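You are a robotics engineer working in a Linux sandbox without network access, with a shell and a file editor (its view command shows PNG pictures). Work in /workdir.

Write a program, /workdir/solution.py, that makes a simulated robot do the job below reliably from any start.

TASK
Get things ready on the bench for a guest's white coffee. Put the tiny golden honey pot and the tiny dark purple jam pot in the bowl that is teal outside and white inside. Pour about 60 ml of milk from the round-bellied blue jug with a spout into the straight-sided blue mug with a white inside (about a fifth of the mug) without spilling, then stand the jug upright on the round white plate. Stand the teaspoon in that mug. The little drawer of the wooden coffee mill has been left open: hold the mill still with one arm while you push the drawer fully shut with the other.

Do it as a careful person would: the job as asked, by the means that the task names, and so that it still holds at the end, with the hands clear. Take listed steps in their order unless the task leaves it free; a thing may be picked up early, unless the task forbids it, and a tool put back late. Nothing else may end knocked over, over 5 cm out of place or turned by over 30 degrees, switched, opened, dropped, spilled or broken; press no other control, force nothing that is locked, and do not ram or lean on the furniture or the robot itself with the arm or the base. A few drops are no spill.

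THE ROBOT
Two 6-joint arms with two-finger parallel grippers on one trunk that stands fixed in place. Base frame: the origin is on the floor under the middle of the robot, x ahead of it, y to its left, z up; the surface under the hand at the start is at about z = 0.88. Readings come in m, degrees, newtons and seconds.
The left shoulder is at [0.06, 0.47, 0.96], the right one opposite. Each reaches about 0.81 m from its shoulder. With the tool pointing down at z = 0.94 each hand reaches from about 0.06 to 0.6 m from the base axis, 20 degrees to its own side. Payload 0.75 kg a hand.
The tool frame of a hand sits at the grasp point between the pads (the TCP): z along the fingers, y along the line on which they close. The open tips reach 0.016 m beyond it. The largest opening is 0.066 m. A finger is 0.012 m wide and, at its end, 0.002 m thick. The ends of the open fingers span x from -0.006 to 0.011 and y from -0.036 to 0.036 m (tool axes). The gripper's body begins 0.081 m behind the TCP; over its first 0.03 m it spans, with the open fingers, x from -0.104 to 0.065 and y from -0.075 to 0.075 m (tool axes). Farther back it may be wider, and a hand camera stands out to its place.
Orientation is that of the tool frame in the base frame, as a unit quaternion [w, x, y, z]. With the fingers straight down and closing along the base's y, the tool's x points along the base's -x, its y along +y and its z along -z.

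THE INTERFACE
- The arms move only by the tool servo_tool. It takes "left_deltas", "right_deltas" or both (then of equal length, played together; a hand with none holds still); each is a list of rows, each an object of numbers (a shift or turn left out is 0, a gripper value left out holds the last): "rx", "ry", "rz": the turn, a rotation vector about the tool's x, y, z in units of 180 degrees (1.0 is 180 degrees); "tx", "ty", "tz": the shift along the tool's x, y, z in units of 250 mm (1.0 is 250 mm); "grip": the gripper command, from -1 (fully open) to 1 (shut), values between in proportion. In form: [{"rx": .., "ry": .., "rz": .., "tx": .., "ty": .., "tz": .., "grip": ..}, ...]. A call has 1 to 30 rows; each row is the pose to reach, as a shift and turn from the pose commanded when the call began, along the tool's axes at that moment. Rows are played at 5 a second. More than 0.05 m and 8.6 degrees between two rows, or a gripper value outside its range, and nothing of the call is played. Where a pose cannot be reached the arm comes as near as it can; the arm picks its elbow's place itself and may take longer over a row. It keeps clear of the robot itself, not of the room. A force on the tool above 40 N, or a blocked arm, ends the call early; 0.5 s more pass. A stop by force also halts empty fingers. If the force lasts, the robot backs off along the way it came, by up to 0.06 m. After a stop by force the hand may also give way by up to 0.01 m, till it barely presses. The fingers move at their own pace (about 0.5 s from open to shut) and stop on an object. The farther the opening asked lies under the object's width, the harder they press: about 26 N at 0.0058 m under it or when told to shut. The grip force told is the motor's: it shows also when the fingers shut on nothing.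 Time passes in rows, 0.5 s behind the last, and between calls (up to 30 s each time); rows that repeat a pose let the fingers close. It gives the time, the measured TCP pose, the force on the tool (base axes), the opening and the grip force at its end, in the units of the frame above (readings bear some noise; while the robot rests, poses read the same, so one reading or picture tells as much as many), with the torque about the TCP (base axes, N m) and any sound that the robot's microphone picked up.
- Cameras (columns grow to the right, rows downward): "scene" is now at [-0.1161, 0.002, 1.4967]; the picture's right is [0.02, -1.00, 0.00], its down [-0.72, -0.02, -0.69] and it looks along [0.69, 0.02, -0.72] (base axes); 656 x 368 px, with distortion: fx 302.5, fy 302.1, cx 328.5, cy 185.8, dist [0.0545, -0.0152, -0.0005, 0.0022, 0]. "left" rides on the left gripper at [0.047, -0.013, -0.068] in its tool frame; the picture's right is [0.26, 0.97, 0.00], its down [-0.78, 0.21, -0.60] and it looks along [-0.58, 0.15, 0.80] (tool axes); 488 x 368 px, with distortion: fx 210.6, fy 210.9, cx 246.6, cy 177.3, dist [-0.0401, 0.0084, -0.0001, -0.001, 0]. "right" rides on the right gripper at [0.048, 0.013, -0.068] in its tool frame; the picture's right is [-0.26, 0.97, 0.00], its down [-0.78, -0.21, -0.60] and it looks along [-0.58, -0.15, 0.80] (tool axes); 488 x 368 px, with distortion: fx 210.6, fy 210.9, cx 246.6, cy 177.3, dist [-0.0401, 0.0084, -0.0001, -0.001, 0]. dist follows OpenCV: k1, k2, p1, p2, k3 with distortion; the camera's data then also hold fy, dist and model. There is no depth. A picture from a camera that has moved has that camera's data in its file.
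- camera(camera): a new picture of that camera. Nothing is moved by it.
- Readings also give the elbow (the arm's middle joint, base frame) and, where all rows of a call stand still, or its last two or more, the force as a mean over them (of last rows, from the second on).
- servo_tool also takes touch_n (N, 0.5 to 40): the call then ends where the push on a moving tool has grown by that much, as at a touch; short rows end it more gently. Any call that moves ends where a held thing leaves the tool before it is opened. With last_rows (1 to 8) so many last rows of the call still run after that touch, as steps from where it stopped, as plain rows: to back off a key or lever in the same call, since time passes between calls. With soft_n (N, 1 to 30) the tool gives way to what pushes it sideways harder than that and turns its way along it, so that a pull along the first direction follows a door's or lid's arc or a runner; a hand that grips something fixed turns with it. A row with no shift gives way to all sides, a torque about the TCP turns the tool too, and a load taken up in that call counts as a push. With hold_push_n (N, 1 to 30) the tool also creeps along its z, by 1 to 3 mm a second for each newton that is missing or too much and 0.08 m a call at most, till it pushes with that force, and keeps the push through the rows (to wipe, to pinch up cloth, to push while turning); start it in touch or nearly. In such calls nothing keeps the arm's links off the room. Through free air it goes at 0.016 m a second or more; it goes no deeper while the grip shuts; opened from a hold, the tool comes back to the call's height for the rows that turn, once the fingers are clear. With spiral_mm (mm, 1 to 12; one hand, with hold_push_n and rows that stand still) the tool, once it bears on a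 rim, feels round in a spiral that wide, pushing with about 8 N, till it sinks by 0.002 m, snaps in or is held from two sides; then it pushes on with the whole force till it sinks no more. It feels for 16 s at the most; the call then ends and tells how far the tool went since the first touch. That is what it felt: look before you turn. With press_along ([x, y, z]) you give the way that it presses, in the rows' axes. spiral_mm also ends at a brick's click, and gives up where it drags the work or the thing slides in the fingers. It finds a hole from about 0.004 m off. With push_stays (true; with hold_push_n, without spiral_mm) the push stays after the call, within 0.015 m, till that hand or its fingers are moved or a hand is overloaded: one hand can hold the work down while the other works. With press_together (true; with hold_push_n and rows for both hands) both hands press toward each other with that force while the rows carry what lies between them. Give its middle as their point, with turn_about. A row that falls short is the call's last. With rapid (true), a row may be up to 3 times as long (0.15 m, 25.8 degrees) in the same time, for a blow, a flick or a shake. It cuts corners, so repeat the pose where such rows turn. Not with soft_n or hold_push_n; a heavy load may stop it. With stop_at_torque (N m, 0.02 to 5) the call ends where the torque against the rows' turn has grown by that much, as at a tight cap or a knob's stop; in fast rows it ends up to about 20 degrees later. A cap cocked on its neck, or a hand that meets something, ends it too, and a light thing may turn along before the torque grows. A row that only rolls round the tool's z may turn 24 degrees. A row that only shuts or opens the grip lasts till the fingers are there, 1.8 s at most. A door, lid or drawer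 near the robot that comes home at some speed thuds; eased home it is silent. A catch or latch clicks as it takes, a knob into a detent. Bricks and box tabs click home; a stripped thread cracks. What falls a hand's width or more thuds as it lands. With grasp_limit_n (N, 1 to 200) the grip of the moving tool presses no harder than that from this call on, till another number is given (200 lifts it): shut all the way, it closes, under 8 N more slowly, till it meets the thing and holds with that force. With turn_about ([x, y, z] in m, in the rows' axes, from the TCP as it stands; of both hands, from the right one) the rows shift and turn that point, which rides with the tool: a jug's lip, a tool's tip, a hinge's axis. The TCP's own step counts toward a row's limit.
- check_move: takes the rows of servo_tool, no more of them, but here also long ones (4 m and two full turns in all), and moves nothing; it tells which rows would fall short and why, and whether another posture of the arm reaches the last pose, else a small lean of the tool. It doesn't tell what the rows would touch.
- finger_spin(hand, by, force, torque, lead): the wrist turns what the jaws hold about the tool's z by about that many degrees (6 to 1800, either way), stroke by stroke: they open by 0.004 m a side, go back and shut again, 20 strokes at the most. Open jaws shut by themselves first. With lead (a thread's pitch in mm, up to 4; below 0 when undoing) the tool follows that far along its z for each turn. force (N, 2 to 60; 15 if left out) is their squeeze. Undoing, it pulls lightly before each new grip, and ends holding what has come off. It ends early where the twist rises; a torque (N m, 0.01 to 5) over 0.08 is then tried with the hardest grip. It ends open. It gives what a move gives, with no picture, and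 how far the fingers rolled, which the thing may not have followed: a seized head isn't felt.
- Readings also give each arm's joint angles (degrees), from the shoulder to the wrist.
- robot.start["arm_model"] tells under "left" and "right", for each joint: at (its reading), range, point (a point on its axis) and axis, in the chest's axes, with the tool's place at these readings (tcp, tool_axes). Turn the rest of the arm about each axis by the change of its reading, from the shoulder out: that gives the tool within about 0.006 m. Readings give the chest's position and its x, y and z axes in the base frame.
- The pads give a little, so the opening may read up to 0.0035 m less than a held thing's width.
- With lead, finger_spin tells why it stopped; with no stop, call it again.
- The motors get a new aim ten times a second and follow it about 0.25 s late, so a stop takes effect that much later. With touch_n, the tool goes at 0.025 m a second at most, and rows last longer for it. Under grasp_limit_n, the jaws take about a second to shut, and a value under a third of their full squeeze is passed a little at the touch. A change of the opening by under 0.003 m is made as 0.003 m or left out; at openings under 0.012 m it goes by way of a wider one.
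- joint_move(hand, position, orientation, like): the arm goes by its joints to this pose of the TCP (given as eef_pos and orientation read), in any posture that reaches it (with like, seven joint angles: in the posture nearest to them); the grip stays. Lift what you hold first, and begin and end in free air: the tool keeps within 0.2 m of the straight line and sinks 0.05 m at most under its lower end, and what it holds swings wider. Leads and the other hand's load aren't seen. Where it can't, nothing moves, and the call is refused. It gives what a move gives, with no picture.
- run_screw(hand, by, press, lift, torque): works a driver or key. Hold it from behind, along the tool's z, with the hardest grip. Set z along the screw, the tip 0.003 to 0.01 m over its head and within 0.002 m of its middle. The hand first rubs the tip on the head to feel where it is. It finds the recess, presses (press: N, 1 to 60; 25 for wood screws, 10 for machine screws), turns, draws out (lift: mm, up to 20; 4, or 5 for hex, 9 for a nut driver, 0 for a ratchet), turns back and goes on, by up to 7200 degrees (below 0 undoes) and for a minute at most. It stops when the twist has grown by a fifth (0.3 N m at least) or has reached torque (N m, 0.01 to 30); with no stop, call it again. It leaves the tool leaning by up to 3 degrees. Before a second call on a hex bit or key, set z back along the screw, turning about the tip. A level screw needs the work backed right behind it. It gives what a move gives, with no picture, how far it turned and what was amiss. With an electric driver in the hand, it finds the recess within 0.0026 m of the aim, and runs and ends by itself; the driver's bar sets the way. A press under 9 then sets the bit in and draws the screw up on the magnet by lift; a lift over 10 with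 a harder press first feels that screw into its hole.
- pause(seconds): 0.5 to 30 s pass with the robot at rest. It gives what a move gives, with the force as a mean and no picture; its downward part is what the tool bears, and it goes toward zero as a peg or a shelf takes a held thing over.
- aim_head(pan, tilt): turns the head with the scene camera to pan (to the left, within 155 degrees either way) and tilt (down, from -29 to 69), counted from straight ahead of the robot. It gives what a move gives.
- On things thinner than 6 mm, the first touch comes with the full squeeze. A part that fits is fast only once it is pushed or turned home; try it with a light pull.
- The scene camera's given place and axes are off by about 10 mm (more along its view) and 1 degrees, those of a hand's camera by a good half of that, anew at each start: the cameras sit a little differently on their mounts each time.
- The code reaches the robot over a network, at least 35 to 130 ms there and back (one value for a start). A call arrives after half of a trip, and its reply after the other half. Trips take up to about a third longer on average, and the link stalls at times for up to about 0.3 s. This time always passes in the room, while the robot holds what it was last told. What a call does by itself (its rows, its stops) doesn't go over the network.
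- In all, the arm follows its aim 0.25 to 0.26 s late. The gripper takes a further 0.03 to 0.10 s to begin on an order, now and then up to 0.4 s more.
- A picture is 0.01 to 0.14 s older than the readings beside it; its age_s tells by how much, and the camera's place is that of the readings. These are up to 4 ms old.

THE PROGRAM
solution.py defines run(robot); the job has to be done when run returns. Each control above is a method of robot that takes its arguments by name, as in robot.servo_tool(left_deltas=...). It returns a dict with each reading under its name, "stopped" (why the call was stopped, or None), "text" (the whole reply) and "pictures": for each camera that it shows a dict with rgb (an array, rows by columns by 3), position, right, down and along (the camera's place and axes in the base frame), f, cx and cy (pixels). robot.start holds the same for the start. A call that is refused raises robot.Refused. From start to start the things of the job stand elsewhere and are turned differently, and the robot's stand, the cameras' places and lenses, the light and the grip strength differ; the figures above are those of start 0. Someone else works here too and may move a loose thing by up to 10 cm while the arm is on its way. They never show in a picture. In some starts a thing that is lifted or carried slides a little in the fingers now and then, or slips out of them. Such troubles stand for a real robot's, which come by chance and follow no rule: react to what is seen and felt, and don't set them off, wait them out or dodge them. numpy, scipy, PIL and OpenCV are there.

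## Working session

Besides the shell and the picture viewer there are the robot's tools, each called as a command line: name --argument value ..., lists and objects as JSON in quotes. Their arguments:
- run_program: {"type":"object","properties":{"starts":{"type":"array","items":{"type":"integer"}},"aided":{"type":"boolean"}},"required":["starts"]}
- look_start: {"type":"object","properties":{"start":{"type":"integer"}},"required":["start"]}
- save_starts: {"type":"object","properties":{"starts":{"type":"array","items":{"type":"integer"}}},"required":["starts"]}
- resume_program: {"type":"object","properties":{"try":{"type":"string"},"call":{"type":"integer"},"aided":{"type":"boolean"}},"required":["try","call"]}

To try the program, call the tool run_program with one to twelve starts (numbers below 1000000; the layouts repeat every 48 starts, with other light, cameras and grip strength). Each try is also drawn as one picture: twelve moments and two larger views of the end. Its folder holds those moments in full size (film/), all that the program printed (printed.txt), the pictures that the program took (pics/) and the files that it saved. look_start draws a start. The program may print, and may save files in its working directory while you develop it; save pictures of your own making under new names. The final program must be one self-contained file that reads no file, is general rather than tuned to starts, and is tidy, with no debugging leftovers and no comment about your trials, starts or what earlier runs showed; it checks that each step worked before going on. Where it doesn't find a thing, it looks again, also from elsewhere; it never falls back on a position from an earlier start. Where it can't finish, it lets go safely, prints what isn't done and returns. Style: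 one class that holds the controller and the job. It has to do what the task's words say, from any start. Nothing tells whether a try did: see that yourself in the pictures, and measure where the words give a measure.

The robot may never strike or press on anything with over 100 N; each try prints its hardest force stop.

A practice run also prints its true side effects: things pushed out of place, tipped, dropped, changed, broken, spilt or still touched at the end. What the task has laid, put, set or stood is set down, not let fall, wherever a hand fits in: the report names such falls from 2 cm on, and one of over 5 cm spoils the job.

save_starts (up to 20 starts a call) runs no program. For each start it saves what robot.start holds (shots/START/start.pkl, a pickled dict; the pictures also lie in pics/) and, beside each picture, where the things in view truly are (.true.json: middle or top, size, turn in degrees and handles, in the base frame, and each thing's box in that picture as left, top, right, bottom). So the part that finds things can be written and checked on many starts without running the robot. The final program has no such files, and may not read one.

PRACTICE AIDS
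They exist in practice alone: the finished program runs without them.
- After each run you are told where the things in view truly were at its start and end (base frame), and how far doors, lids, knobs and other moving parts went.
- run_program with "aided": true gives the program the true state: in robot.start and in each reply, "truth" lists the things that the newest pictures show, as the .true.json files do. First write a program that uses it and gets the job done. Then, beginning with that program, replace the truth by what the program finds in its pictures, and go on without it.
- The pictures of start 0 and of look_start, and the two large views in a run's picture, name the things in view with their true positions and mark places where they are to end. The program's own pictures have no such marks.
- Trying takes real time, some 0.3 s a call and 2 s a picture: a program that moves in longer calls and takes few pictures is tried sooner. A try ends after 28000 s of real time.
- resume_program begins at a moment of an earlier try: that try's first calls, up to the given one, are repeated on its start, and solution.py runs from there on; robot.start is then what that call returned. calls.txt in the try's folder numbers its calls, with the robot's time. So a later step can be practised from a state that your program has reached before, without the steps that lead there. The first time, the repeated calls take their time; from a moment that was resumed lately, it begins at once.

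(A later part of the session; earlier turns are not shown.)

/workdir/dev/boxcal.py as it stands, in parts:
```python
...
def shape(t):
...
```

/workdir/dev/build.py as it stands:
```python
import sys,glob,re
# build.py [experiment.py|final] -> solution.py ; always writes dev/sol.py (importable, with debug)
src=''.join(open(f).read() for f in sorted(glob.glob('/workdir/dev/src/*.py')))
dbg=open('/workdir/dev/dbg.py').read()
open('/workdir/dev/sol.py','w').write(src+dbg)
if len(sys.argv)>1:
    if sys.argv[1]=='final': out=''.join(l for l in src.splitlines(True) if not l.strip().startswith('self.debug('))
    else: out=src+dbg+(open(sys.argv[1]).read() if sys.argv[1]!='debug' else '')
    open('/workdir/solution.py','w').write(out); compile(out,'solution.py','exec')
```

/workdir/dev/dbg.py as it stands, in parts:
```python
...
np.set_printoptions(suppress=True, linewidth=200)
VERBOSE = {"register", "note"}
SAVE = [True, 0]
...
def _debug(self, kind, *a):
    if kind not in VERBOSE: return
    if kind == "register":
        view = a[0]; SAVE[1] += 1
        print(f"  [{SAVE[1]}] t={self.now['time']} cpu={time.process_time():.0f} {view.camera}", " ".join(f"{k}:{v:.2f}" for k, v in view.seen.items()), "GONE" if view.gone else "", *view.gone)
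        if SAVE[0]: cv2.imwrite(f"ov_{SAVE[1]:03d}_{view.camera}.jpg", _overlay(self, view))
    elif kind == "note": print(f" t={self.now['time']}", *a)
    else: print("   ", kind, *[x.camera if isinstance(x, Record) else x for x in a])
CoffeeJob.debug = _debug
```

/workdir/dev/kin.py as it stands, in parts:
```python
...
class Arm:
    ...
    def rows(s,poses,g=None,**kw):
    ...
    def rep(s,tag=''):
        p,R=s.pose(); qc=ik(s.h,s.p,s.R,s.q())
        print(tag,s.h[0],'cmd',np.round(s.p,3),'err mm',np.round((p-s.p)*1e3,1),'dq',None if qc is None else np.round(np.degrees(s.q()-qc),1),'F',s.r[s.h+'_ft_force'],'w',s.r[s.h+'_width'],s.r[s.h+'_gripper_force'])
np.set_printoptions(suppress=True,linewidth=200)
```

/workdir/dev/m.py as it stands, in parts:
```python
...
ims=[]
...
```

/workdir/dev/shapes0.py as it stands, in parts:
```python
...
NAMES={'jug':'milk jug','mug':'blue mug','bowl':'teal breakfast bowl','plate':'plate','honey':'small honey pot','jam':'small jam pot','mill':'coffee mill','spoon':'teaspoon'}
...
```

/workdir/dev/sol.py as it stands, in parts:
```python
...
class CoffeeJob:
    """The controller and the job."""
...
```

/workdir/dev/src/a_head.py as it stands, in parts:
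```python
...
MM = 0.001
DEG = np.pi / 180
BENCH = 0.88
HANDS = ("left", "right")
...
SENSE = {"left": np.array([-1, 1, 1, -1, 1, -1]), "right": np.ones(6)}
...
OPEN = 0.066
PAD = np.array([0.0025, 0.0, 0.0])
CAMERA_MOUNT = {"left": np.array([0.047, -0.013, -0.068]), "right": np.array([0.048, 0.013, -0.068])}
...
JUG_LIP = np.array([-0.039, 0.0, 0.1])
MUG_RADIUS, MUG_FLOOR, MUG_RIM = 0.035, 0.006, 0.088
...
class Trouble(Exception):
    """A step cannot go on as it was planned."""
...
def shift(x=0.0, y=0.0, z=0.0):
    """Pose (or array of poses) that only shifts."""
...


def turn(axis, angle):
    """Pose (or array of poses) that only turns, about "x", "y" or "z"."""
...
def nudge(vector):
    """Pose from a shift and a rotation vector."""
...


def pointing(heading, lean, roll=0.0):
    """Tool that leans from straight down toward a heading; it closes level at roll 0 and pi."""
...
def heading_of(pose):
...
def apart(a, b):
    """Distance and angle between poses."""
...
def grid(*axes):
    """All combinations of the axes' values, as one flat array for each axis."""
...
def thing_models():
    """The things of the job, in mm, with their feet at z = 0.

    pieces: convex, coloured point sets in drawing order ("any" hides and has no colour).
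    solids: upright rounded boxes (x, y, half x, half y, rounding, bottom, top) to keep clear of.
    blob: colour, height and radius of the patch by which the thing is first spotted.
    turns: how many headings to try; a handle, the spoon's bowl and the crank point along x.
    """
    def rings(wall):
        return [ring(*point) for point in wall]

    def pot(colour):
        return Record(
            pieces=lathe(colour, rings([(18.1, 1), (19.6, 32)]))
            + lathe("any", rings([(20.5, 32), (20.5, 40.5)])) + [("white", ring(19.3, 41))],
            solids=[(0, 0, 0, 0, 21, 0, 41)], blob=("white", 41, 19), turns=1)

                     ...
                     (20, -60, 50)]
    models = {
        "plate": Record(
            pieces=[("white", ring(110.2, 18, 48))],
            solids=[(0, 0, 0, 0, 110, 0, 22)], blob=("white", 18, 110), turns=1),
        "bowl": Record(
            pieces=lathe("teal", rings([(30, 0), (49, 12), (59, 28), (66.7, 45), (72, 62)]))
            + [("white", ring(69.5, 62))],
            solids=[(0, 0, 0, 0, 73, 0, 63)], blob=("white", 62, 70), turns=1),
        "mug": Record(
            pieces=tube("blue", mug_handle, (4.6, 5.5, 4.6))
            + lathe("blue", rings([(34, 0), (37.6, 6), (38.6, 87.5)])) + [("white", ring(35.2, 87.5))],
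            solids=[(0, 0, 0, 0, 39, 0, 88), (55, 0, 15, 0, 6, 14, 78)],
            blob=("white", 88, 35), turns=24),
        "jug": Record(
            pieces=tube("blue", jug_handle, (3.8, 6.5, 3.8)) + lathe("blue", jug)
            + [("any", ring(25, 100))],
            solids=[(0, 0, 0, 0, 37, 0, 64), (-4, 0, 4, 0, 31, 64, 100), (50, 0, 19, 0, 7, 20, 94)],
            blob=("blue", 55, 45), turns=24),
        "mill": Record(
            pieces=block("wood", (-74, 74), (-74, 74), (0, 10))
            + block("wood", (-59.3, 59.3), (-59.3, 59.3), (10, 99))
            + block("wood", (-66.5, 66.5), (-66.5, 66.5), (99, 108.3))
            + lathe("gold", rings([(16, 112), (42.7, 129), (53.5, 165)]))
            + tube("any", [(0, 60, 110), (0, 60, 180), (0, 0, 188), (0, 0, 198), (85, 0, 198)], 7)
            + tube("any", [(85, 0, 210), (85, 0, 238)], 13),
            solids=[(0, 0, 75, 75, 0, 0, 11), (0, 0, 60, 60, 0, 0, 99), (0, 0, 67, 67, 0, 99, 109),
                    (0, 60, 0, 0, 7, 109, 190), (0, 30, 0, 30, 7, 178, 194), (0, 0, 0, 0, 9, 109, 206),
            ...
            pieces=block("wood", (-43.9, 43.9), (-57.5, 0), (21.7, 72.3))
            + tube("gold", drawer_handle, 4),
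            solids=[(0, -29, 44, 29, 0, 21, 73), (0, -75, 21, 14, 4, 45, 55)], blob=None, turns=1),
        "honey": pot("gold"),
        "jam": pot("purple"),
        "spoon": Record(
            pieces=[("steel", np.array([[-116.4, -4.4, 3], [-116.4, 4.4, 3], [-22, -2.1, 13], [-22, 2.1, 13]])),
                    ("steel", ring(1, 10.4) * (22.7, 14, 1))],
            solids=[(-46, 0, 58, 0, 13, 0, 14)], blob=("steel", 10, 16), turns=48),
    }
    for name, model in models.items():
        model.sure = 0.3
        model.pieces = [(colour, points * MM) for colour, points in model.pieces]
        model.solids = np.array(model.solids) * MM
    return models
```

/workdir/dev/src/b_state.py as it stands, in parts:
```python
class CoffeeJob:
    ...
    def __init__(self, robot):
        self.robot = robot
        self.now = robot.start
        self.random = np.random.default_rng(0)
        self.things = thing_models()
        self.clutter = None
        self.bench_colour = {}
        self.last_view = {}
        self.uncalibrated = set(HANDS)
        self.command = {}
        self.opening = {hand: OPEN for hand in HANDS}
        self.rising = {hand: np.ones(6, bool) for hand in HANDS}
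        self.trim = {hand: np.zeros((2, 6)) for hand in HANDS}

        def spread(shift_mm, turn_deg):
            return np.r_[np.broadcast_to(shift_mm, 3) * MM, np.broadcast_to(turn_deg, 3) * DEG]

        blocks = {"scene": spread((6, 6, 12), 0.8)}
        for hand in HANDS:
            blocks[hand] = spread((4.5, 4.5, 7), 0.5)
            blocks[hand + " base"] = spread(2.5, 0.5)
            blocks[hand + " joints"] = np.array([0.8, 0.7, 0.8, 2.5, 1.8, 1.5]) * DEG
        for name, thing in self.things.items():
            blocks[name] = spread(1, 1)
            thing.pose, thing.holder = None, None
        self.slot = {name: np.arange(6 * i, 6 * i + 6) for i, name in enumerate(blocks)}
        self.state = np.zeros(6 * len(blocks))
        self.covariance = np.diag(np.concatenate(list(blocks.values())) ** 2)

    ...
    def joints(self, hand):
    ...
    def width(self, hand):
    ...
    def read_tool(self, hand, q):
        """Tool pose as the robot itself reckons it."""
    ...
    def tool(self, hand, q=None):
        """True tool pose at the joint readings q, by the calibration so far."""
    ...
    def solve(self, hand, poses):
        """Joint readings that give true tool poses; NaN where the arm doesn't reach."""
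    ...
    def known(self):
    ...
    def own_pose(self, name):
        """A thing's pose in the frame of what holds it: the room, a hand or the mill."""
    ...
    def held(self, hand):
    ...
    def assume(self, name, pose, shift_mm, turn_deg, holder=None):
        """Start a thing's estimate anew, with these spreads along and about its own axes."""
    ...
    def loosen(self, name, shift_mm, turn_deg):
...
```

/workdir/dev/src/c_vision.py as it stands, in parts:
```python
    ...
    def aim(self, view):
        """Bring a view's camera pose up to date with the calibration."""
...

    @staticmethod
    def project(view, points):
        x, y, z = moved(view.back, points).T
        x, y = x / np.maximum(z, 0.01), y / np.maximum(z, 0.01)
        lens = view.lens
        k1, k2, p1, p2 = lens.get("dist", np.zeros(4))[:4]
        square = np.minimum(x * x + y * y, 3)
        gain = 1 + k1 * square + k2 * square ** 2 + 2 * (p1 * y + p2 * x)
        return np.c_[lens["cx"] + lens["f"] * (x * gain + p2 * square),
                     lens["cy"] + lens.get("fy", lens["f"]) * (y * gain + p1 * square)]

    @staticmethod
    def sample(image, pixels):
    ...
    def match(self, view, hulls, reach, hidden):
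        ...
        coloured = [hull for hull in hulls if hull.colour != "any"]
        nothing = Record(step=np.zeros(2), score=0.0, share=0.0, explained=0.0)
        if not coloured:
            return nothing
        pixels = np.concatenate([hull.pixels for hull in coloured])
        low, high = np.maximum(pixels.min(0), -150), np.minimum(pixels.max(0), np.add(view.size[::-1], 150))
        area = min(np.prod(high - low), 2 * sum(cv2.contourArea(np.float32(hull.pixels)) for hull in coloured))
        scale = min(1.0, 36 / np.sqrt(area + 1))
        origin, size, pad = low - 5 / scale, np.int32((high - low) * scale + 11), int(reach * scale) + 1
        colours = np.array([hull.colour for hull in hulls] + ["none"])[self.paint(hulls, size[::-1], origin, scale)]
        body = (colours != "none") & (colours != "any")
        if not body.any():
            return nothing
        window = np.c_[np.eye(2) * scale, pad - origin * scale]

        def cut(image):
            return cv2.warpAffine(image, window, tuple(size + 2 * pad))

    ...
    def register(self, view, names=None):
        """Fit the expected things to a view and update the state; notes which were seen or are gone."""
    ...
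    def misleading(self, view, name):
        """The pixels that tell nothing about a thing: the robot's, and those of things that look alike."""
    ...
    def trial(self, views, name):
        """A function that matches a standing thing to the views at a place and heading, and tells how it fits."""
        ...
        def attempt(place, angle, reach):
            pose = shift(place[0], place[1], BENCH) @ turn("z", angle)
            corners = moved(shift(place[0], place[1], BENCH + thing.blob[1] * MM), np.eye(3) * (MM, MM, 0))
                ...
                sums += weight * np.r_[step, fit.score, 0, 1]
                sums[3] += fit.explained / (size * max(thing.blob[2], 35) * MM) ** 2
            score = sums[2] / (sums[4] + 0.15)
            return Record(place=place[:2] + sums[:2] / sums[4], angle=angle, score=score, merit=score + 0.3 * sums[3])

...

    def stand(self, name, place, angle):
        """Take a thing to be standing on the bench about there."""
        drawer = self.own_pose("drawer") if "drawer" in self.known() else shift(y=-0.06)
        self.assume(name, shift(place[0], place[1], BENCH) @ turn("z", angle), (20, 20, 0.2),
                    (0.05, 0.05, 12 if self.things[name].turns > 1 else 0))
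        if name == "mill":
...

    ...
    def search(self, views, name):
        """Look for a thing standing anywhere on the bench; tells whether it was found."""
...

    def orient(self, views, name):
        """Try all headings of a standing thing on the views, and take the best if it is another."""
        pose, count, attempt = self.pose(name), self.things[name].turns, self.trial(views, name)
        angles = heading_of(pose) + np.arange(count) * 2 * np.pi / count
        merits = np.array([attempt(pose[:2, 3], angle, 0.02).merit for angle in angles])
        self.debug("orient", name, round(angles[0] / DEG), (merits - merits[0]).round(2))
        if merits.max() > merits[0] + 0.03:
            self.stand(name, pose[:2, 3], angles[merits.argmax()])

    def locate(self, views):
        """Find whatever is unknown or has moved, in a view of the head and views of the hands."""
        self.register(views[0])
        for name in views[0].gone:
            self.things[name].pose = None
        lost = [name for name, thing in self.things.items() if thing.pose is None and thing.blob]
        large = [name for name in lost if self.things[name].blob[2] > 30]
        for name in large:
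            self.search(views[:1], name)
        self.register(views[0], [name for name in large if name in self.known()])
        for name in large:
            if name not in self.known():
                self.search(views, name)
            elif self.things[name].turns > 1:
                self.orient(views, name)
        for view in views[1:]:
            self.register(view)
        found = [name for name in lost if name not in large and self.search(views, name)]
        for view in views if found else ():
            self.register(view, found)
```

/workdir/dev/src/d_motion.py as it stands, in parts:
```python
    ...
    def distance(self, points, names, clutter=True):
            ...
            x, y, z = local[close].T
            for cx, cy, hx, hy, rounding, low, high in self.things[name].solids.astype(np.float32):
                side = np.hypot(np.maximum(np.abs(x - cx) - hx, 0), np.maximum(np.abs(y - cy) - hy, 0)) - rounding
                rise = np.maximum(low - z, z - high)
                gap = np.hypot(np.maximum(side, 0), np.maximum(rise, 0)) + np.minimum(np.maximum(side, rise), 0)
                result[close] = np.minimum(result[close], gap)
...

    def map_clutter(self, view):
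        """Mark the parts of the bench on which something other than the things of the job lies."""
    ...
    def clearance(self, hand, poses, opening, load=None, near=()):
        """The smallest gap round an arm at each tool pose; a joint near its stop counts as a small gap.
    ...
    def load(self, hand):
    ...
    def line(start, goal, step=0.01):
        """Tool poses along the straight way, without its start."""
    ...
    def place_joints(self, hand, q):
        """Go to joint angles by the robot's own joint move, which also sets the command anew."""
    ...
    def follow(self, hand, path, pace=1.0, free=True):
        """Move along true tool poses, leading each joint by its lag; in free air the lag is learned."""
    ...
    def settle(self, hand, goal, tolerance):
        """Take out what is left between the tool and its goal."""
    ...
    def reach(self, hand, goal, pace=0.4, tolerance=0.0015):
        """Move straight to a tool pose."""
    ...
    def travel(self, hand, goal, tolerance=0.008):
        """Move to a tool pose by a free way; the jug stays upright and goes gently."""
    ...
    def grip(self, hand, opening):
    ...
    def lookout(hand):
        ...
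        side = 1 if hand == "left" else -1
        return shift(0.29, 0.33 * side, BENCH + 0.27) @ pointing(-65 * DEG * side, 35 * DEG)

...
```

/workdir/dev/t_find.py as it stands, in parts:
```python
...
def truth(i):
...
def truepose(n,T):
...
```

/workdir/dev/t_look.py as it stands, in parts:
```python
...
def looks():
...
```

```bash
cd /workdir/dev; python - <<'EOF'
p='src/c_vision.py'; s=open(p).read()
s=s.replace("sums[3] += fit.explained / (size * max(thing.blob[2], 35) * MM) ** 2","sums[3] += fit.explained / (size * thing.blob[2] * MM) ** 2")
s=s.replace('''angle=angle, score=score, merit=score + 0.3 * sums[3])''','''angle=angle, score=score, explained=sums[3],
                          merit=score + 0.3 * sums[3] * (name != "spoon"))''')
a=s.index('    def orient(self')
s=s[:a]+'''    def orient(self, views, name):
        """Try all headings of a fitted thing on the views, and fit it anew if another is better."""
        pose, attempt = self.pose(name), self.trial(views, name)
        angles = heading_of(pose) + np.arange(36) * 10 * DEG
        merits = np.array([attempt(pose[:2, 3], angle, 0).explained for angle in angles])
        self.debug("orient", name, round(angles[0] / DEG), (merits - merits[0]).round(2))
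        if merits.max() > merits[0] + 0.05:
            self.stand(name, pose[:2, 3], angles[merits.argmax()], 6)
            for view in views:
                self.register(view, [name])

    def locate(self, views):
        """Find whatever is unknown or has moved, in a view of the head and views of the hands."""
        for name in self.register(views[0]).gone:
            self.things[name].pose = None
        lost = [name for name, thing in self.things.items() if thing.pose is None and thing.blob]
        large = [name for name in lost if self.things[name].blob[2] > 30]
        found = [name for name in large if self.search(views[:1], name) or self.search(views, name)]
        self.register(views[0], found)
        for view in views[1:]:
            self.register(view)
        for name in found:
            if self.things[name].turns > 1:
                self.orient(views, name)
        found = [name for name in lost if name not in large and self.search(views, name)]
        for view in views:
            self.register(view, found)

'''
s=s.replace('''    def stand(self, name, place, angle):''','''    def stand(self, name, place, angle, doubt_mm=20):''').replace("(20, 20, 0.2),\n","(doubt_mm, doubt_mm, 0.2),\n")
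s=s.replace("int(reach * scale) + 1\n","int(np.ceil(reach * scale))\n")
open(p,'w').write(s)
EOF
python build.py; (python -u t_find.py 2>&1 > tf.txt &) ; python t_look.py; rm -f ov_*;  python t_look.py 54 | grep -v "candidate \(plate\|bowl\|mill\|honey\|jam\)" | cut -c1-300;  python m.py v.png 2 0.75 ov_00{3,4,5}*
```

```text
2  | after [5. 6. 5. 6. 5. 4. 5. 5.] drawer -61.0 4.5
7  | after [5. 4. 7. 3. 8. 7. 6. 3.] drawer -62.0 4.8
18  | after [11. 11.  7. 12. 10. 10. 12. 11.] drawer -58.0 5.2
26  | after [4. 5. 6. 4. 4. 5. 7. 3.] drawer -58.0 4.7
30  spoon [   5.   -1. -179.] | after [4. 5. 3. 9. 1. 4. 5. 5.] drawer -61.0 4.6
37  | after [5. 4. 5. 5. 6. 6. 8. 3.] drawer -56.0 4.8
38  | after [4. 6. 8. 5. 5. 6. 7. 5.] drawer -58.0 5.2
42  | after [2. 1. 6. 1. 3. 5. 4. 1.] drawer -60.0 5.2
47  | after [ 7.  7. 15.  7. 12. 11.  9.  5.] drawer -60.0 4.5
54  | after [ 9.  6.  9.  5.  8. 10. 10.  5.] drawer -49.0 4.3
55  | after [4. 3. 6. 3. 7. 5. 6. 2.] drawer -59.0 4.4
58  | after [3. 3. 6. 2. 5. 4. 3. 3.] drawer -60.0 4.4
  [1] t=0.0 cpu=0 left fingers:1.00 
  [2] t=0.0 cpu=1 right fingers:0.98 
    candidate mug 0.21 0.2 [ 0.22  -0.112] -22
    candidate mug 0.17 -0.64 [ 0.419 -0.565] 150
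    candidate mug 0.18 0.54 [ 0.215 -0.283] 315
    candidate mug 0.57 3.89 [ 0.5   -0.141] 180
    candidate mug 0.05 -1.54 [0.565 0.456] 60
    candidate jug 0.59 2.33 [ 0.415 -0.009] 127
    candidate jug 0.2 0.89 [0.212 0.654] 165
    candidate jug 0.19 0.33 [0.696 0.556] 158
    candidate jug 0.19 0.33 [0.684 0.57 ] 255
    candidate jug 0.18 0.32 [0.686 0.553] 158
  [3] t=5.6 cpu=2 scene bowl:0.83 drawer:0.44 jug:0.85 mill:0.79 mug:0.83 plate:0.90 
  [4] t=5.6 cpu=2 left drawer:0.24 jug:0.69 mill:0.81 
  [5] t=5.6 cpu=2 right jug:0.87 mill:0.74 mug:0.76 plate:0.76 
    orient mug 179 [ 0.   -1.57 -2.86 -3.51 -3.45 -3.01 -3.11 -3.15 -3.43 -3.73 -4.05 -3.73 -3.64 -3.29 -3.45 -3.35 -3.57 -3.4  -3.32 -2.91 -3.13 -3.06 -3.23 -3.91 -3.65 -3.69 -3.02 -2.77 -2.92 -3.   -2.86 -2.9  -2.63
 -2.51 -1.59 -0.38]
    orient jug 132 [ 0.   -0.53 -1.46 -1.99 -2.25 -2.21 -2.28 -2.25 -2.08 -2.12 -2.59 -2.58 -2.49 -2.59 -2.63 -2.89 -3.22 -3.07 -2.89 -2.65 -2.55 -2.49 -2.92 -2.92 -3.   -2.99 -2.63 -2.67 -2.53 -2.66 -2.7  -2.54 -2.16
 -1.96 -1.92 -0.98]
    orient mill -91 [ 0.   -0.36 -0.98 -1.73 -2.17 -2.79 -3.08 -2.57 -2.02 -1.6  -2.29 -2.86 -3.21 -3.44 -3.44 -3.48 -2.85 -1.87 -1.1  -1.65 -2.14 -2.64 -3.28 -3.55 -3.45 -3.28 -2.57 -2.07 -2.38 -2.33 -2.75 -2.9  -2.89
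 -2.45 -1.56 -0.55]
    candidate spoon 0.65 0.65 [ 0.376 -0.194] 270
    candidate spoon 0.32 0.32 [0.278 0.63 ] 158
    candidate spoon 0.31 0.31 [ 0.461 -0.604] 188
    candidate spoon 0.26 0.26 [ 0.373 -0.118] 270
    candidate spoon 0.24 0.24 [ 0.267 -0.151] 124
  [6] t=5.6 cpu=5 scene honey:1.00 jam:1.00 spoon:0.86 
  [7] t=5.6 cpu=5 left honey:0.90 jam:1.00 
  [8] t=5.6 cpu=5 right honey:0.91 jam:0.90 spoon:0.92 
54  | after [ 9.  6.  9.  5.  8. 10. 10.  5.] drawer -49.0 4.6
```

```bash
cd /workdir/dev; rm -f ov_*; python t_look.py 30 | grep  "spoon" | cut -c1-300; python - <<'EOF'
from t_look import *
for i,L in looks():
    if i in (30,2):
        J=CoffeeJob(Record(start=L['now'])); V=[J.view(c,L['pics'][c]['pictures'][c]) for c in ('scene',)+HANDS]; J.locate(V)
        ims=[]
        for v in (V[0],V[2]):
            J.aim(v); u=J.project(v,J.pose('spoon')[None,:3,3])[0].astype(int); x0,y0=np.maximum(u-(70,60),0)
            m=J.misleading(v,'spoon')
            for im in (v.lens['rgb'][:,:,::-1], np.dstack([v.maps['steel']*255,v.maps['steel']*255,m*255]).astype(np.uint8)):
                ims.append(cv2.resize(np.ascontiguousarray(im[y0:y0+120,x0:x0+140]),(420,360),interpolation=cv2.INTER_NEAREST))
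        cv2.imwrite(f'sp{i}.png',np.hstack(ims))
EOF
python m.py v.png 1 1 sp30.png sp2.png; cat tf.txt
```

```text
    candidate spoon 0.31 0.31 [ 0.325 -0.16 ] 94
    candidate spoon 0.56 0.56 [ 0.327 -0.244] 101
    candidate spoon 0.26 0.26 [ 0.217 -0.227] 139
    candidate spoon 0.29 0.29 [0.214 0.609] 135
    candidate spoon 0.27 0.27 [0.495 0.593] 94
  [10] t=4.8 cpu=6 left honey:1.00 jam:0.78 GONE spoon
  [11] t=4.8 cpu=6 right jam:0.92 spoon:0.91 
30  spoon [   5.   -1. -179.] | after [4. 5. 3. 9. 1. 4. 5. 5.] drawer -61.0 5.5
15  mill [  7.  -5. 179.] | after [ 5.  5. 11.  3.  9. 10.  7.  3.]
18  jug [12.  1. 20.] | after [12.  9.  5. 12.  6.  7.  9. 11.]
```

View /workdir/dev/v.png

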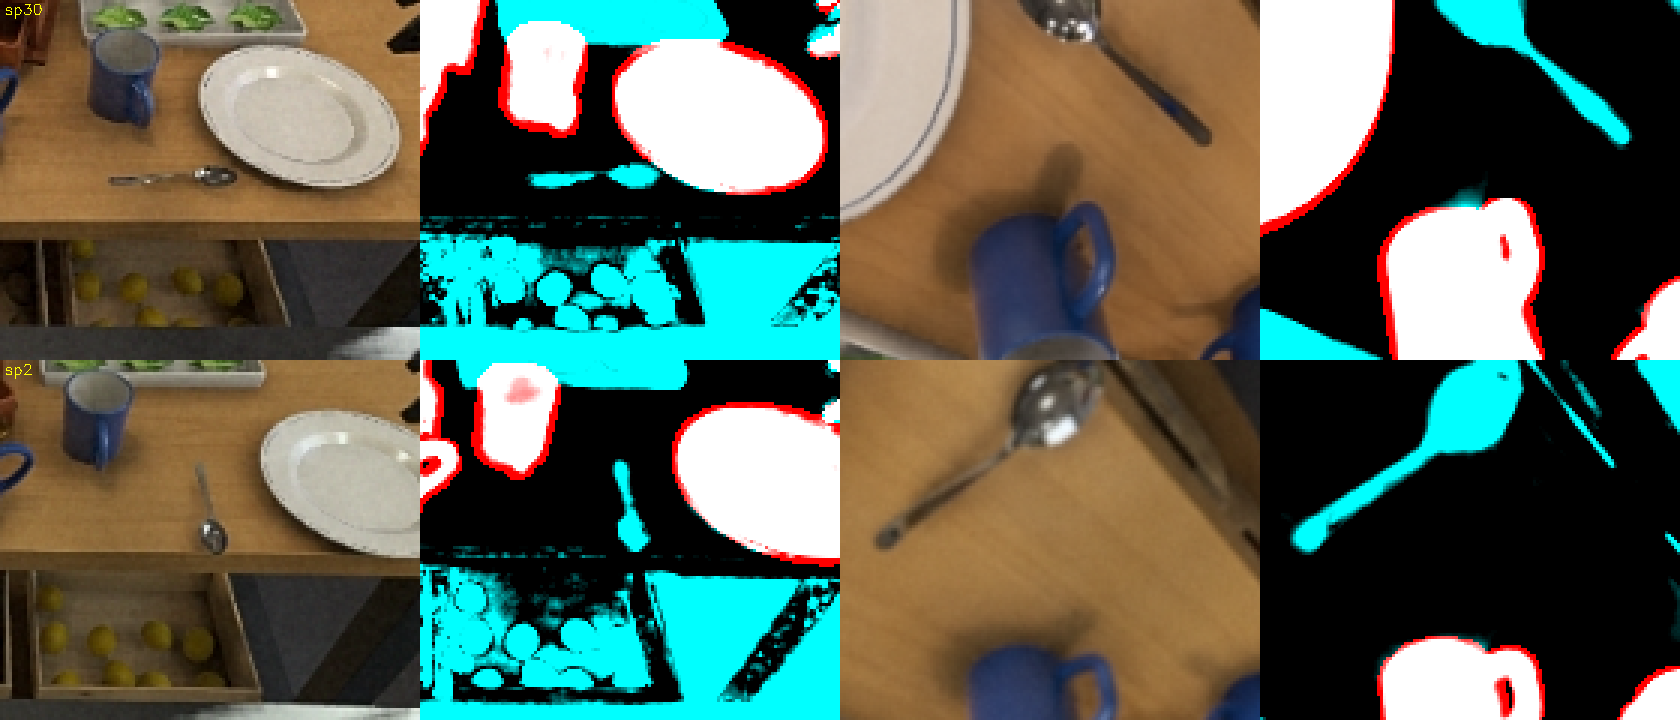

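```bash
cd /workdir/dev; cat tf.txt; python - <<'EOF'
p='src/c_vision.py'; s=open(p).read()
s=s.replace('''merit=score + 0.3 * sums[3] * (name != "spoon"))''','''merit=sums[2] if name == "spoon" else score + 0.3 * sums[3])''')
open(p,'w').write(s)
p='src/a_head.py'; s=open(p).read()
s=s.replace('''    solids: upright rounded boxes (x, y, half x, half y, rounding, bottom, top) to keep clear of.
''','''    solids: upright rounded boxes (x, y, half x, half y, rounding, bottom, top, wall if hollow).
    balls: balls (x, y, z, radius) that cover the thing while it is carried.
''')
s=s.replace('''solids=[(0, 0, 0, 0, 21, 0, 41)], blob''','''solids=[(0, 0, 0, 0, 21, 0, 41)], balls=[(0, 0, 14, 23), (0, 0, 28, 23)],
            blob''')
s=s.replace("solids=[(0, 0, 0, 0, 73, 0, 63)], blob","solids=[(0, 0, 0, 0, 73, 40, 63, 11), (0, 0, 0, 0, 66, 22, 40, 15), (0, 0, 0, 0, 55, 0, 22, 13)],\n            blob")
s=s.replace("solids=[(0, 0, 0, 0, 39, 0, 88), (55","solids=[(0, 0, 0, 0, 39, 0, 88, 4), (55")
s=s.replace('''(50, 0, 19, 0, 7, 20, 94)],
''','''(50, 0, 19, 0, 7, 20, 94)],
            balls=[(0, 0, 21, 33), (0, 0, 40, 37), (0, 0, 62, 32), (0, 0, 85, 33), (56, 0, 74, 21), (50, 0, 44, 20)],
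''')
s=s.replace('''solids=[(-46, 0, 58, 0, 13, 0, 14)], blob''','''solids=[(-46, 0, 58, 0, 13, 0, 14)],
            balls=[(7, 0, 8, 16), (-8, 0, 8, 15)] + [(x, 0, 8, 8) for x in range(-30, -115, -14)],
            blob''')
s=s.replace('''        model.solids = np.array(model.solids) * MM
''','''        model.solids = np.array([(solid + (0,))[:8] for solid in model.solids]) * MM
        model.balls = np.array(getattr(model, "balls", [])) * MM
''')
open(p,'w').write(s)
p='src/d_motion.py'; s=open(p).read()
s=s.replace("rounding, low, high in self","rounding, low, high, wall in self")
s=s.replace('''                rise = np.maximum(low - z, z - high)
''','''                side = np.maximum(side, -side - wall) if wall else side
                rise = np.maximum(low - z, z - high)
''')
s=s.replace("shift(0.29, 0.33 * side, BENCH + 0.27) @ pointing(-65 * DEG * side, 35 * DEG)","shift(0.27, 0.36 * side, BENCH + 0.29) @ pointing(-62 * DEG * side, 18 * DEG)")
open(p,'w').write(s)
EOF
cat > src/e_handling.py <<'EOF'
    # ------------------------------------------------------------------ finding, picking and placing

    def survey(self, *needed):
        """Bring the things' places up to date; look again, from elsewhere, for needed ones that are missing."""
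        if set(needed) <= set(self.known()) and not self.doubted and not self.register(self.view("scene")).gone:
            return
        free = [hand for hand in HANDS if self.held(hand) is None]
        for pan, tilt, closer in ((0, 46, 0.0), (20, 50, 0.12), (-20, 50, 0.2)):
            for hand in free:
                self.park(hand, closer)
            if np.abs(np.subtract(self.now["head pan, tilt"], (pan, tilt))).max() > 1:
                self.now = self.robot.aim_head(pan=pan, tilt=tilt)
            for name in self.doubted:
                self.things[name].pose = None
            self.doubted.clear()
            views = [self.view(camera) for camera in ["scene"] + free]
            self.locate(views)
            if self.known():
                self.map_clutter(views[0])
            self.debug("places")
            missing = [name for name in needed if name not in self.known()]
            if not missing:
                return
        raise Trouble("cannot find the " + " and the ".join(missing))

    def look(self, hand, name, doubt_mm=2.0):
        """Fit a hand's near view to the thing that it goes for, and to its load."""
        self.loosen(name, (doubt_mm, doubt_mm, 0), (0, 0, doubt_mm / 3 * (self.things[name].turns > 1)))
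        if self.held(hand):
            self.loosen(self.held(hand), 1.5, 1.5)
        view = self.register(self.view(hand))
        if name in view.gone or view.seen.get(name, 1) < 0.4:
            self.doubted.add(name)
            raise Trouble(f"the {name} is not where it was")
        return view

    def grasp_gaps(self, hand, name, grasps, opening, back=0.07):
        """The clearance of grasps, given in a thing's frame, on the way in."""
        poses = self.pose(name) @ grasps
        gaps = self.clearance(hand, poses, opening, near=(name, "bench"))
        for offset in (shift(z=-back / 2), shift(z=-back)):
            good = gaps > 0
            gaps[good] = np.minimum(gaps[good], self.clearance(hand, poses[good] @ offset, opening, near=(name, "bench")))
        return gaps

    def load_gaps(self, hand, name, grasps, stations, opening, near):
        """The least clearance of each grasp (first axis) over stations (last axis) of the thing that it holds."""
        grasps = grasps.reshape((len(grasps),) + (1,) * (stations.ndim - 3) + (4, 4))
        gaps = np.ones(np.broadcast_shapes(grasps.shape[:-2], stations.shape[:-3]))
        owns = np.broadcast_to(np.linalg.inv(grasps), gaps.shape + (4, 4))
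        for station in np.moveaxis(stations, -3, 0):
            good = gaps > 0
            gaps[good] = np.minimum(gaps[good], self.clearance(hand, (station @ grasps)[good], opening, (name, owns[good]), near))
        return gaps

    def effort(self, hand, poses):
        """A small cost, in metres of clearance, for the way to tool poses."""
        strokes = np.abs(self.solve(hand, poses) - self.joints(hand))
        return 0.002 * np.nan_to_num(strokes.max(-1), nan=9.0)

    def pick(self, hand, name, grasp, opening, backs, widths):
        """Go in to a grasp by sight, from these stand-offs, and close; the grip must end within the widths."""
        self.opening[hand] = opening
        self.travel(hand, self.pose(name) @ grasp @ shift(z=-backs[0]))
        doubt = 8.0
        for back in backs[1:]:
            self.look(hand, name, doubt)
            goal = self.pose(name) @ grasp @ shift(z=-back)
            aside = np.linalg.inv(self.tool(hand)) @ goal
            if np.hypot(*aside[:2, 3]) > 0.004:
                self.reach(hand, goal @ shift(z=-aside[2, 3]), tolerance=0.002)
            self.reach(hand, goal)
            doubt = 1.5
        self.look(hand, name, doubt)
        self.settle(hand, self.pose(name) @ grasp, 0.002)
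        self.grip(hand, 0.0)
        self.debug("note", "gripped", name, self.width(hand), self.now[hand + "_gripper_force"])
        if not widths[0] < self.width(hand) < widths[1]:
            self.grip(hand, opening)
            self.doubted.add(name)
            raise Trouble(f"the {name} is not between the fingers")
        self.assume(name, np.linalg.inv(self.tool(hand)) @ self.pose(name), (1, 2, 1), 1.5, holder=hand)

    def lift(self, hand, height):
        self.follow(hand, self.line(self.tool(hand), shift(z=height) @ self.tool(hand), 0.004), 0.3)

    def tool_for(self, name, pose):
        """The tool pose that puts a held thing at a pose."""
        return pose @ np.linalg.inv(self.own_pose(name))

    def let_go(self, hand, opening, holder=None, back=0.07):
        """Open the fingers round a thing that stands, and draw them back."""
        name = self.held(hand)
        pose = self.pose(name)
        self.grip(hand, opening)
        self.assume(name, pose if holder is None else np.linalg.inv(self.pose(holder)) @ pose, (3, 3, 1), (1, 1, 3), holder)
        self.follow(hand, self.line(self.tool(hand), self.tool(hand) @ shift(z=-back), 0.004), 0.4)

EOF
cat > src/f_job.py <<'EOF'
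    # ------------------------------------------------------------------ the job

    def jug_grasps(self):
        """Grasps round the jug's neck that keep the fingers off its spout and handle."""
        heading, lean, roll = grid(np.r_[-45:46:15, 135:226:15] * DEG, np.r_[0:61:15] * DEG, (0, np.pi))
        grasps = shift(z=0.084) @ pointing(heading, lean, roll) @ shift(*-PAD)
        return grasps, 0.004 * np.abs(np.sin(heading)) + 0.003 * lean

    def pouring(self, azimuth, tilt):
        """The jug's pose at a tilt, with its handle toward an azimuth and its lip over the mug."""
        tilts = np.array([0, 28, 45, 60, 80]) * DEG
        back, above = (np.interp(tilt, tilts, row) * MM for row in ((62, 15, 15, 15, 15), (55, 42, 26, 20, 18)))
        return (shift(*self.pose("mug")[:3, 3]) @ turn("z", azimuth) @ shift(back, 0, MUG_RIM + above)
                @ turn("y", -np.asarray(tilt)) @ shift(*-JUG_LIP))

    def pour_gaps(self, grasps):
        azimuths = np.arange(36) * 10 * DEG
        stations = self.pouring(azimuths[:, None], np.array([72, 0, 25, 50]) * DEG)
        return azimuths, self.load_gaps("right", "jug", grasps, stations, 0.058, ())

    def sighting(self, hand, point, distance, steepest, away):
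        """A pose from which a hand's camera looks down on a point."""
        heading, lean, roll = grid(np.arange(24) * 15 * DEG, np.r_[0:61:10] * DEG, np.arange(8) * 45 * DEG)
        ray = np.array([-0.35, 0, 0.937])
        poses = shift(*point) @ pointing(heading, lean, roll) @ shift(*-(CAMERA_MOUNT[hand] + distance * ray))
        sight = poses[:, :3, :3] @ ray
        steepness = np.arccos(-sight[:, 2])
        merits = (np.minimum(self.clearance(hand, poses, OPEN), 0.03) - 0.2 * np.abs(steepness - steepest)
                  - self.effort(hand, poses) + 0.02 * sight[:, :2] @ away)
        return poses[merits.argmax()]

EOF
python - <<'EOF'
p='/workdir/dev/src/d_motion.py'; s=open(p).read()
a=s.index("    @staticmethod\n    def lookout")
s=s[:a]+'''    @staticmethod
    def lookout(hand, closer=0.0):
        """Where a hand waits: out of the head's sight, with its camera on the middle of the bench."""
        side = 1 if hand == "left" else -1
        return shift(0.27, (0.36 - closer) * side, BENCH + 0.29) @ pointing((150 * closer - 62) * DEG * side, 18 * DEG)

    def park(self, hand, closer=0.0):
        self.opening[hand] = OPEN
        if apart(self.tool(hand), self.lookout(hand, closer))[0] > 0.05:
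            self.travel(hand, self.lookout(hand, closer), 0.05)

'''
open(p,'w').write(s)
p='/workdir/dev/src/b_state.py'; s=open(p).read()
s=s.replace("        self.command = {}\n","        self.doubted = set()\n        self.command = {}\n")
open(p,'w').write(s)
p='/workdir/dev/dbg.py'; s=open(p).read()
s=s.replace('VERBOSE = {"register", "note"}','''VERBOSE = {"register", "note", "places", "settle", "clutter"}
LOG = [None]
def say(*a):
    if LOG[0] is None: print(*a)
    else: print(*a, file=LOG[0], flush=True)''').replace("        print(f\"  [","        say(f\"  [").replace('elif kind == "note": print(','elif kind == "note": say(').replace('else: print("   "','''elif kind == "places": say("  places", *[f"{n}={(self.pose(n)[:2,3]*1e3).round()}/{heading_of(self.pose(n))/DEG:.0f}" for n in self.known()])
    elif kind == "clutter":
        if SAVE[0]: cv2.imwrite("clutter.png", np.uint8(np.clip(self.clutter.gap * 3000, 0, 255))[::-1, ::-1])
    else: say("   "''')
open(p,'w').write(s)
EOF
cat > x_pour.py <<'EOF'

def run(robot):
    LOG[0] = open("log.txt", "w")
    self = CoffeeJob(robot)
    for h in HANDS: self.view(h, robot.start["pictures"][h])
    for h in HANDS: self.place_joints(h, self.solve(h, self.lookout(h)))
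    self.survey("jug", "mug", "plate")
    grasps, costs = self.jug_grasps()
    gaps = self.grasp_gaps("right", "jug", grasps, OPEN)
    ok = gaps > 0.003
    az, pg = self.pour_gaps(grasps[ok])
    merit = np.minimum(np.minimum(gaps[ok], pg.max(1)), 0.012) - costs[ok]
    g = grasps[ok][merit.argmax()]
    say("grasp", ok.sum(), merit.max(), g.round(2))
    self.pick("right", "jug", g, OPEN, (0.08, 0.045, 0.0), (0.05, 0.065))
    self.lift("right", 0.04)
    self.look("right", "jug"); say(self.own_pose("jug").round(3))
    az, pg = self.pour_gaps(np.linalg.inv(self.own_pose("jug"))[None]); a = az[pg[0].argmax()]
    say("azimuth", a / DEG, pg.round(3))
    self.travel("right", self.tool_for("jug", self.pouring(a, 0.0)))
    self.look("right", "mug", 5)
    self.travel("left", self.sighting("left", self.pose("mug")[:3, 3] + (0, 0, 0.06), 0.2, 33 * DEG, np.array([np.cos(a), np.sin(a)])))
    self.look("left", "mug", 3)
    last = 0; rec = []
    for t in (28, 40, 44, 48, 52, 56, 60, 64, 68, 30):
        path = self.tool_for("jug", self.pouring(a, np.linspace(last, t, int(abs(t - last)) + 1)[1:] * DEG))
        self.follow("right", path, 0.35); self.settle("right", path[-1], 0.002); last = t
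        self.now = robot.pause(seconds=1.5)
        self.loosen("jug", 1.5, 1.5)
        vs = [self.register(self.view(h)) for h in HANDS]
        say("TILT", t, np.arccos(self.pose("jug")[2, 2]) / DEG, self.width("right"), self.own_pose("jug")[:3].round(3).tolist(), [l for l in self.now["text"].splitlines() if "ound" in l or "hear" in l])
        rec.append((t, [(v.lens, v.pose) for v in vs], self.pose("mug"), self.pose("jug")))
        pickle.dump(rec, open("rec.pkl", "wb"))
EOF
python build.py x_pour.py
cat > fake.py <<'EOF'
# kinematic stand-in for the robot: checks planning on true layouts, no pictures
from t_find import *
class Fake:
    class Refused(Exception): pass
    def __init__(s,i):
        s.start=load(i); s.r=dict(s.start); s.t=0; s.calls=0; s.cmd={}; s.J=None; s.rows=0
    def setq(s,h,q): s.r=dict(s.r); s.r[h+'_joint angles']=np.insert(q*SENSE[h]/DEG,2,0).tolist(); s.r['stopped']=None; s.r['time']=round(s.t,1); s.calls+=1; return s.r
    def joint_move(s,hand,position,orientation,like):
        q=np.delete(like,2)*DEG*SENSE[hand]; s.cmd[hand]=s.J.read_tool(hand,q); s.t+=2; return s.setq(hand,q)
    def servo_tool(s,**k):
        h='left' if 'left_deltas' in k else 'right'; rows=k[h+'_deltas']; assert 1<=len(rows)<=30
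        P=np.array([np.eye(4)]+[nudge(np.r_[np.array([r['tx'],r['ty'],r['tz']])*.25,np.array([r['rx'],r['ry'],r['rz']])*np.pi]) for r in rows])
        l,a=apart(P[1:],P[:-1]); assert l.max()<.05 and a.max()<8.6*DEG,(l.max(),a.max()/DEG)
        s.cmd[h]=s.cmd[h]@P[-1]; s.t+=.6+.2*len(rows); w=.033*(1-rows[-1]['grip'])
        if w<.001:
            d={n:np.linalg.norm(s.J.pose(n)[:3,3]+s.J.pose(n)[:3,:3]@o-s.J.tool(h)[:3,3]) for n,o in dict(jug=(0,0,.084),honey=(0,0,.026),jam=(0,0,.026),spoon=(-.085,0,.01),mill=(0,0,.16)).items()}
            n=min(d,key=d.get); w=dict(jug=.058,honey=.04,jam=.04,spoon=.006,mill=.003)[n] if d[n]<(.07 if n=='mill' else .03) else 0
        s.r[h+'_width']=w
        q=s.J.command[h] if 0 else None
        return s.setq(h,s.last(h))
    def pause(s,seconds): s.t+=seconds; return s.r
    def aim_head(s,pan,tilt): s.r=dict(s.r); s.r['head pan, tilt']=[pan,tilt]; return s.r
def make(i):
    R=Fake(i); J=CoffeeJob(R); R.J=J; T=truth(i)
    J.locate([J.view(c,R.start['pictures'][c]) for c in ('scene',)]) if 0 else None
    for n in NAMES: J.assume(n,truepose(n,T),0,0)
    J.assume('drawer',shift(y=-.06),0,0,'mill')
    play=J.play
    def play2(h,c,**k): R.last=lambda h:c[-1]; play(h,c,**k)
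    J.play=play2; J.lag=lambda h,q,r:np.zeros(6)
    J.survey=lambda *a:None; J.look=lambda *a,**k:Record(seen={},gone=[])
    for h in HANDS: J.place_joints(h,J.solve(h,J.lookout(h)))
    return J,R
EOF
cat > t_jug.py <<'EOF'
from fake import *
for i in range(48):
    J,R=make(i); t0=time.time()
    grasps,costs=J.jug_grasps(); gaps=J.grasp_gaps('right','jug',grasps,OPEN); ok=gaps>.003
    gl=J.grasp_gaps('left','jug',grasps,OPEN)
    out=f"{i} jug {J.pose('jug')[:2,3].round(2)} {heading_of(J.pose('jug'))/DEG:.0f} R {ok.sum()} {gaps.max()*1e3:.0f} L {(gl>.003).sum()} {gl.max()*1e3:.0f}"
    if ok.any():
        az,pg=J.pour_gaps(grasps[ok]); m=np.minimum(np.minimum(gaps[ok],pg.max(1)),.012); k=(m-costs[ok]).argmax(); g=grasps[ok][k]
        out+=f" pour {(m>.003).sum()} best {m[k]*1e3:.0f} head {np.arctan2(g[1,2],g[0,2])/DEG:.0f} lean {np.arccos(-g[2,2])/DEG:.0f} camup {g[2,0]>0} az {az[pg[k].argmax()]/DEG:.0f} naz {(pg[k]>.005).sum()}"
    print(out,round(time.time()-t0,1))
EOF
python t_jug.py
```

```text
15  mill [  7.  -5. 179.] | after [ 5.  5. 11.  3.  9. 10.  7.  3.]
18  jug [12.  1. 20.] | after [12.  9.  5. 12.  6.  7.  9. 11.]
22  mug [ -8.  -2. -20.] spoon [ -8.  -4. 180.] | after [ 9.  8. 14.  5. 12. 13. 11.  8.]
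23  | after [ 5. 12.  7. 19.  4.  9. 13. 13.]
27  mug [   0.   -3. -176.] | after [3. 3. 2. 2. 2. 1. 1. 2.]
29  mug [ -4.  11. -25.] | after [12. 11. 14. 12. 11. 13. 13.  9.]
30  mill [   1.    5. -179.] | after [2. 3. 5. 7. 2. 3. 5. 4.]
37  mill [  -4.    3. -179.] | after [3. 2. 6. 1. 4. 5. 4. 1.]
41  spoon [   8.    7. -164.] | after [5. 5. 2. 9. 3. 3. 5. 8.]
0 jug [0.26 0.07] 44 R 47 46 L 111 46 pour 5 best 5 head -15 lean 15 camup True az 320 naz 10 0.1
1 jug [0.34 0.03] -170 R 30 42 L 83 46 pour 25 best 5 head -165 lean 15 camup False az 140 naz 1 0.1
2 jug [0.38 0.02] -76 R 25 31 L 47 46 pour 25 best 5 head 180 lean 15 camup False az 300 naz 2 0.1
3 jug [ 0.31 -0.02] 0 R 90 46 L 45 46 pour 48 best 5 head 0 lean 0 camup False az 140 naz 11 0.2
4 jug [0.38 0.01] -144 R 42 40 L 41 46 pour 42 best 5 head 180 lean 15 camup False az 290 naz 9 0.1
5 jug [ 0.41 -0.02] 0 R 37 27 L 29 18 pour 3 best 5 head 15 lean 15 camup True az 300 naz 1 0.0
6 jug [ 0.39 -0.  ] 131 R 27 19 L 41 19 pour 16 best 5 head -30 lean 15 camup True az 130 naz 3 0.1
7 jug [0.41 0.03] 23 R 35 43 L 41 40 pour 1 best 5 head 45 lean 15 camup False az 300 naz 1 0.0
8 jug [ 0.33 -0.01] 133 R 59 44 L 46 46 pour 41 best 5 head 0 lean 0 camup True az 330 naz 15 0.2
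9 jug [ 0.31 -0.07] 9 R 95 46 L 25 36 pour 50 best 5 head 0 lean 0 camup False az 120 naz 10 0.2
10 jug [0.37 0.07] -65 R 12 37 L 77 46 pour 10 best 5 head 150 lean 30 camup False az 300 naz 2 0.0
11 jug [0.29 0.06] 90 R 44 46 L 81 46 pour 4 best 5 head 15 lean 15 camup True az 110 naz 6 0.1
12 jug [0.41 0.03] 0 R 25 27 L 41 21 pour 1 best 3 head 45 lean 15 camup True az 320 naz 4 0.0
13 jug [ 0.26 -0.03] -94 R 73 46 L 60 46 pour 72 best 5 head 0 lean 0 camup False az 300 naz 18 0.2
14 jug [ 0.34 -0.08] 30 R 82 46 L 20 40 pour 39 best 5 head 0 lean 0 camup False az 120 naz 17 0.2
15 jug [ 0.33 -0.07] 3 R 95 46 L 25 34 pour 48 best 5 head 0 lean 0 camup False az 120 naz 9 0.2
16 jug [0.31 0.02] 166 R 41 46 L 76 42 pour 30 best 5 head 180 lean 30 camup False az 150 naz 13 0.1
17 jug [0.37 0.08] -147 R 21 36 L 94 46 pour 21 best 5 head 180 lean 30 camup False az 140 naz 6 0.1
18 jug [0.47 0.03] 178 R 16 29 L 26 14 pour 8 best 5 head -150 lean 45 camup False az 140 naz 1 0.0
19 jug [ 0.35 -0.  ] -175 R 37 39 L 36 36 pour 37 best 5 head 180 lean 15 camup False az 320 naz 10 0.1
20 jug [0.36 0.03] 0 R 34 29 L 78 26 pour 4 best 5 head 15 lean 15 camup True az 140 naz 2 0.1
21 jug [ 0.35 -0.01] 99 R 35 27 L 39 27 pour 7 best 5 head -15 lean 15 camup True az 140 naz 11 0.1
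22 jug [0.3  0.08] -20 R 19 40 L 93 46 pour 5 best 5 head 150 lean 45 camup False az 300 naz 5 0.0
23 jug [0.37 0.11] 7 R 18 39 L 109 46 pour 0 best -1 head 30 lean 30 camup True az 40 naz 0 0.0
24 jug [ 0.31 -0.02] 0 R 85 30 L 41 21 pour 43 best 5 head 0 lean 0 camup False az 120 naz 8 0.2
25 jug [0.28 0.04] 99 R 40 41 L 76 46 pour 7 best 5 head -15 lean 15 camup True az 140 naz 13 0.1
26 jug [ 0.31 -0.02] 8 R 83 46 L 41 46 pour 42 best 5 head 0 lean 0 camup False az 320 naz 12 0.2
27 jug [0.41 0.03] 0 R 25 29 L 41 21 pour 0 best -0 head 45 lean 15 camup True az 320 naz 0 0.0
28 jug [ 0.28 -0.01] 102 R 72 36 L 72 40 pour 40 best 5 head 0 lean 0 camup False az 320 naz 8 0.2
29 jug [0.46 0.03] 0 R 21 25 L 31 19 pour 0 best -1 head 30 lean 30 camup True az 10 naz 0 0.0
30 jug [0.37 0.03] -47 R 27 40 L 49 46 pour 17 best 5 head 180 lean 45 camup True az 160 naz 10 0.1
31 jug [0.27 0.02] 80 R 72 46 L 74 46 pour 33 best 5 head 0 lean 0 camup False az 110 naz 7 0.1
32 jug [0.31 0.1 ] -99 R 29 39 L 98 46 pour 29 best 5 head 180 lean 30 camup False az 140 naz 5 0.1
33 jug [ 0.33 -0.05] -167 R 79 34 L 22 23 pour 74 best 5 head 0 lean 0 camup False az 300 naz 8 0.2
34 jug [0.3  0.04] -148 R 43 40 L 93 46 pour 43 best 5 head 180 lean 15 camup False az 300 naz 11 0.2
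35 jug [0.32 0.08] -96 R 33 46 L 89 46 pour 33 best 5 head 180 lean 15 camup True az 130 naz 8 0.1
36 jug [ 0.41 -0.02] 0 R 37 27 L 29 18 pour 3 best 5 head 15 lean 15 camup True az 300 naz 1 0.1
37 jug [0.33 0.05] 137 R 22 37 L 74 46 pour 11 best 5 head -45 lean 15 camup False az 160 naz 10 0.1
38 jug [0.35 0.07] -18 R 21 31 L 83 40 pour 5 best 5 head 135 lean 30 camup False az 290 naz 6 0.0
39 jug [ 0.31 -0.02] 0 R 85 30 L 41 21 pour 43 best 5 head 0 lean 0 camup False az 320 naz 14 0.2
40 jug [ 0.31 -0.02] 0 R 85 30 L 41 21 pour 43 best 5 head 0 lean 0 camup False az 300 naz 7 0.2
41 jug [0.35 0.03] 98 R 31 26 L 66 30 pour 3 best 5 head 15 lean 15 camup True az 310 naz 1 0.1
42 jug [0.36 0.03] -106 R 41 46 L 75 46 pour 41 best 5 head 180 lean 15 camup False az 300 naz 2 0.1
43 jug [0.36 0.03] 0 R 34 40 L 83 46 pour 4 best 5 head 15 lean 15 camup True az 300 naz 2 0.1
44 jug [0.37 0.1 ] -96 R 20 37 L 90 46 pour 20 best 5 head 180 lean 30 camup False az 140 naz 2 0.1
45 jug [ 0.29 -0.11] 135 R 98 23 L 27 21 pour 73 best 5 head 0 lean 0 camup False az 140 naz 10 0.2
46 jug [ 0.41 -0.02] 0 R 37 27 L 29 18 pour 3 best 5 head 15 lean 15 camup True az 300 naz 1 0.1
47 jug [0.41 0.03] 0 R 25 39 L 41 46 pour 0 best -0 head 45 lean 15 camup True az 330 naz 0 0.0
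```

```bash
cd /workdir/dev; sed -i 's/(55, 42, 26, 20, 18)/(55, 44, 30, 25, 24)/' src/f_job.py; python build.py x_pour.py
```

```text
(no output)
```

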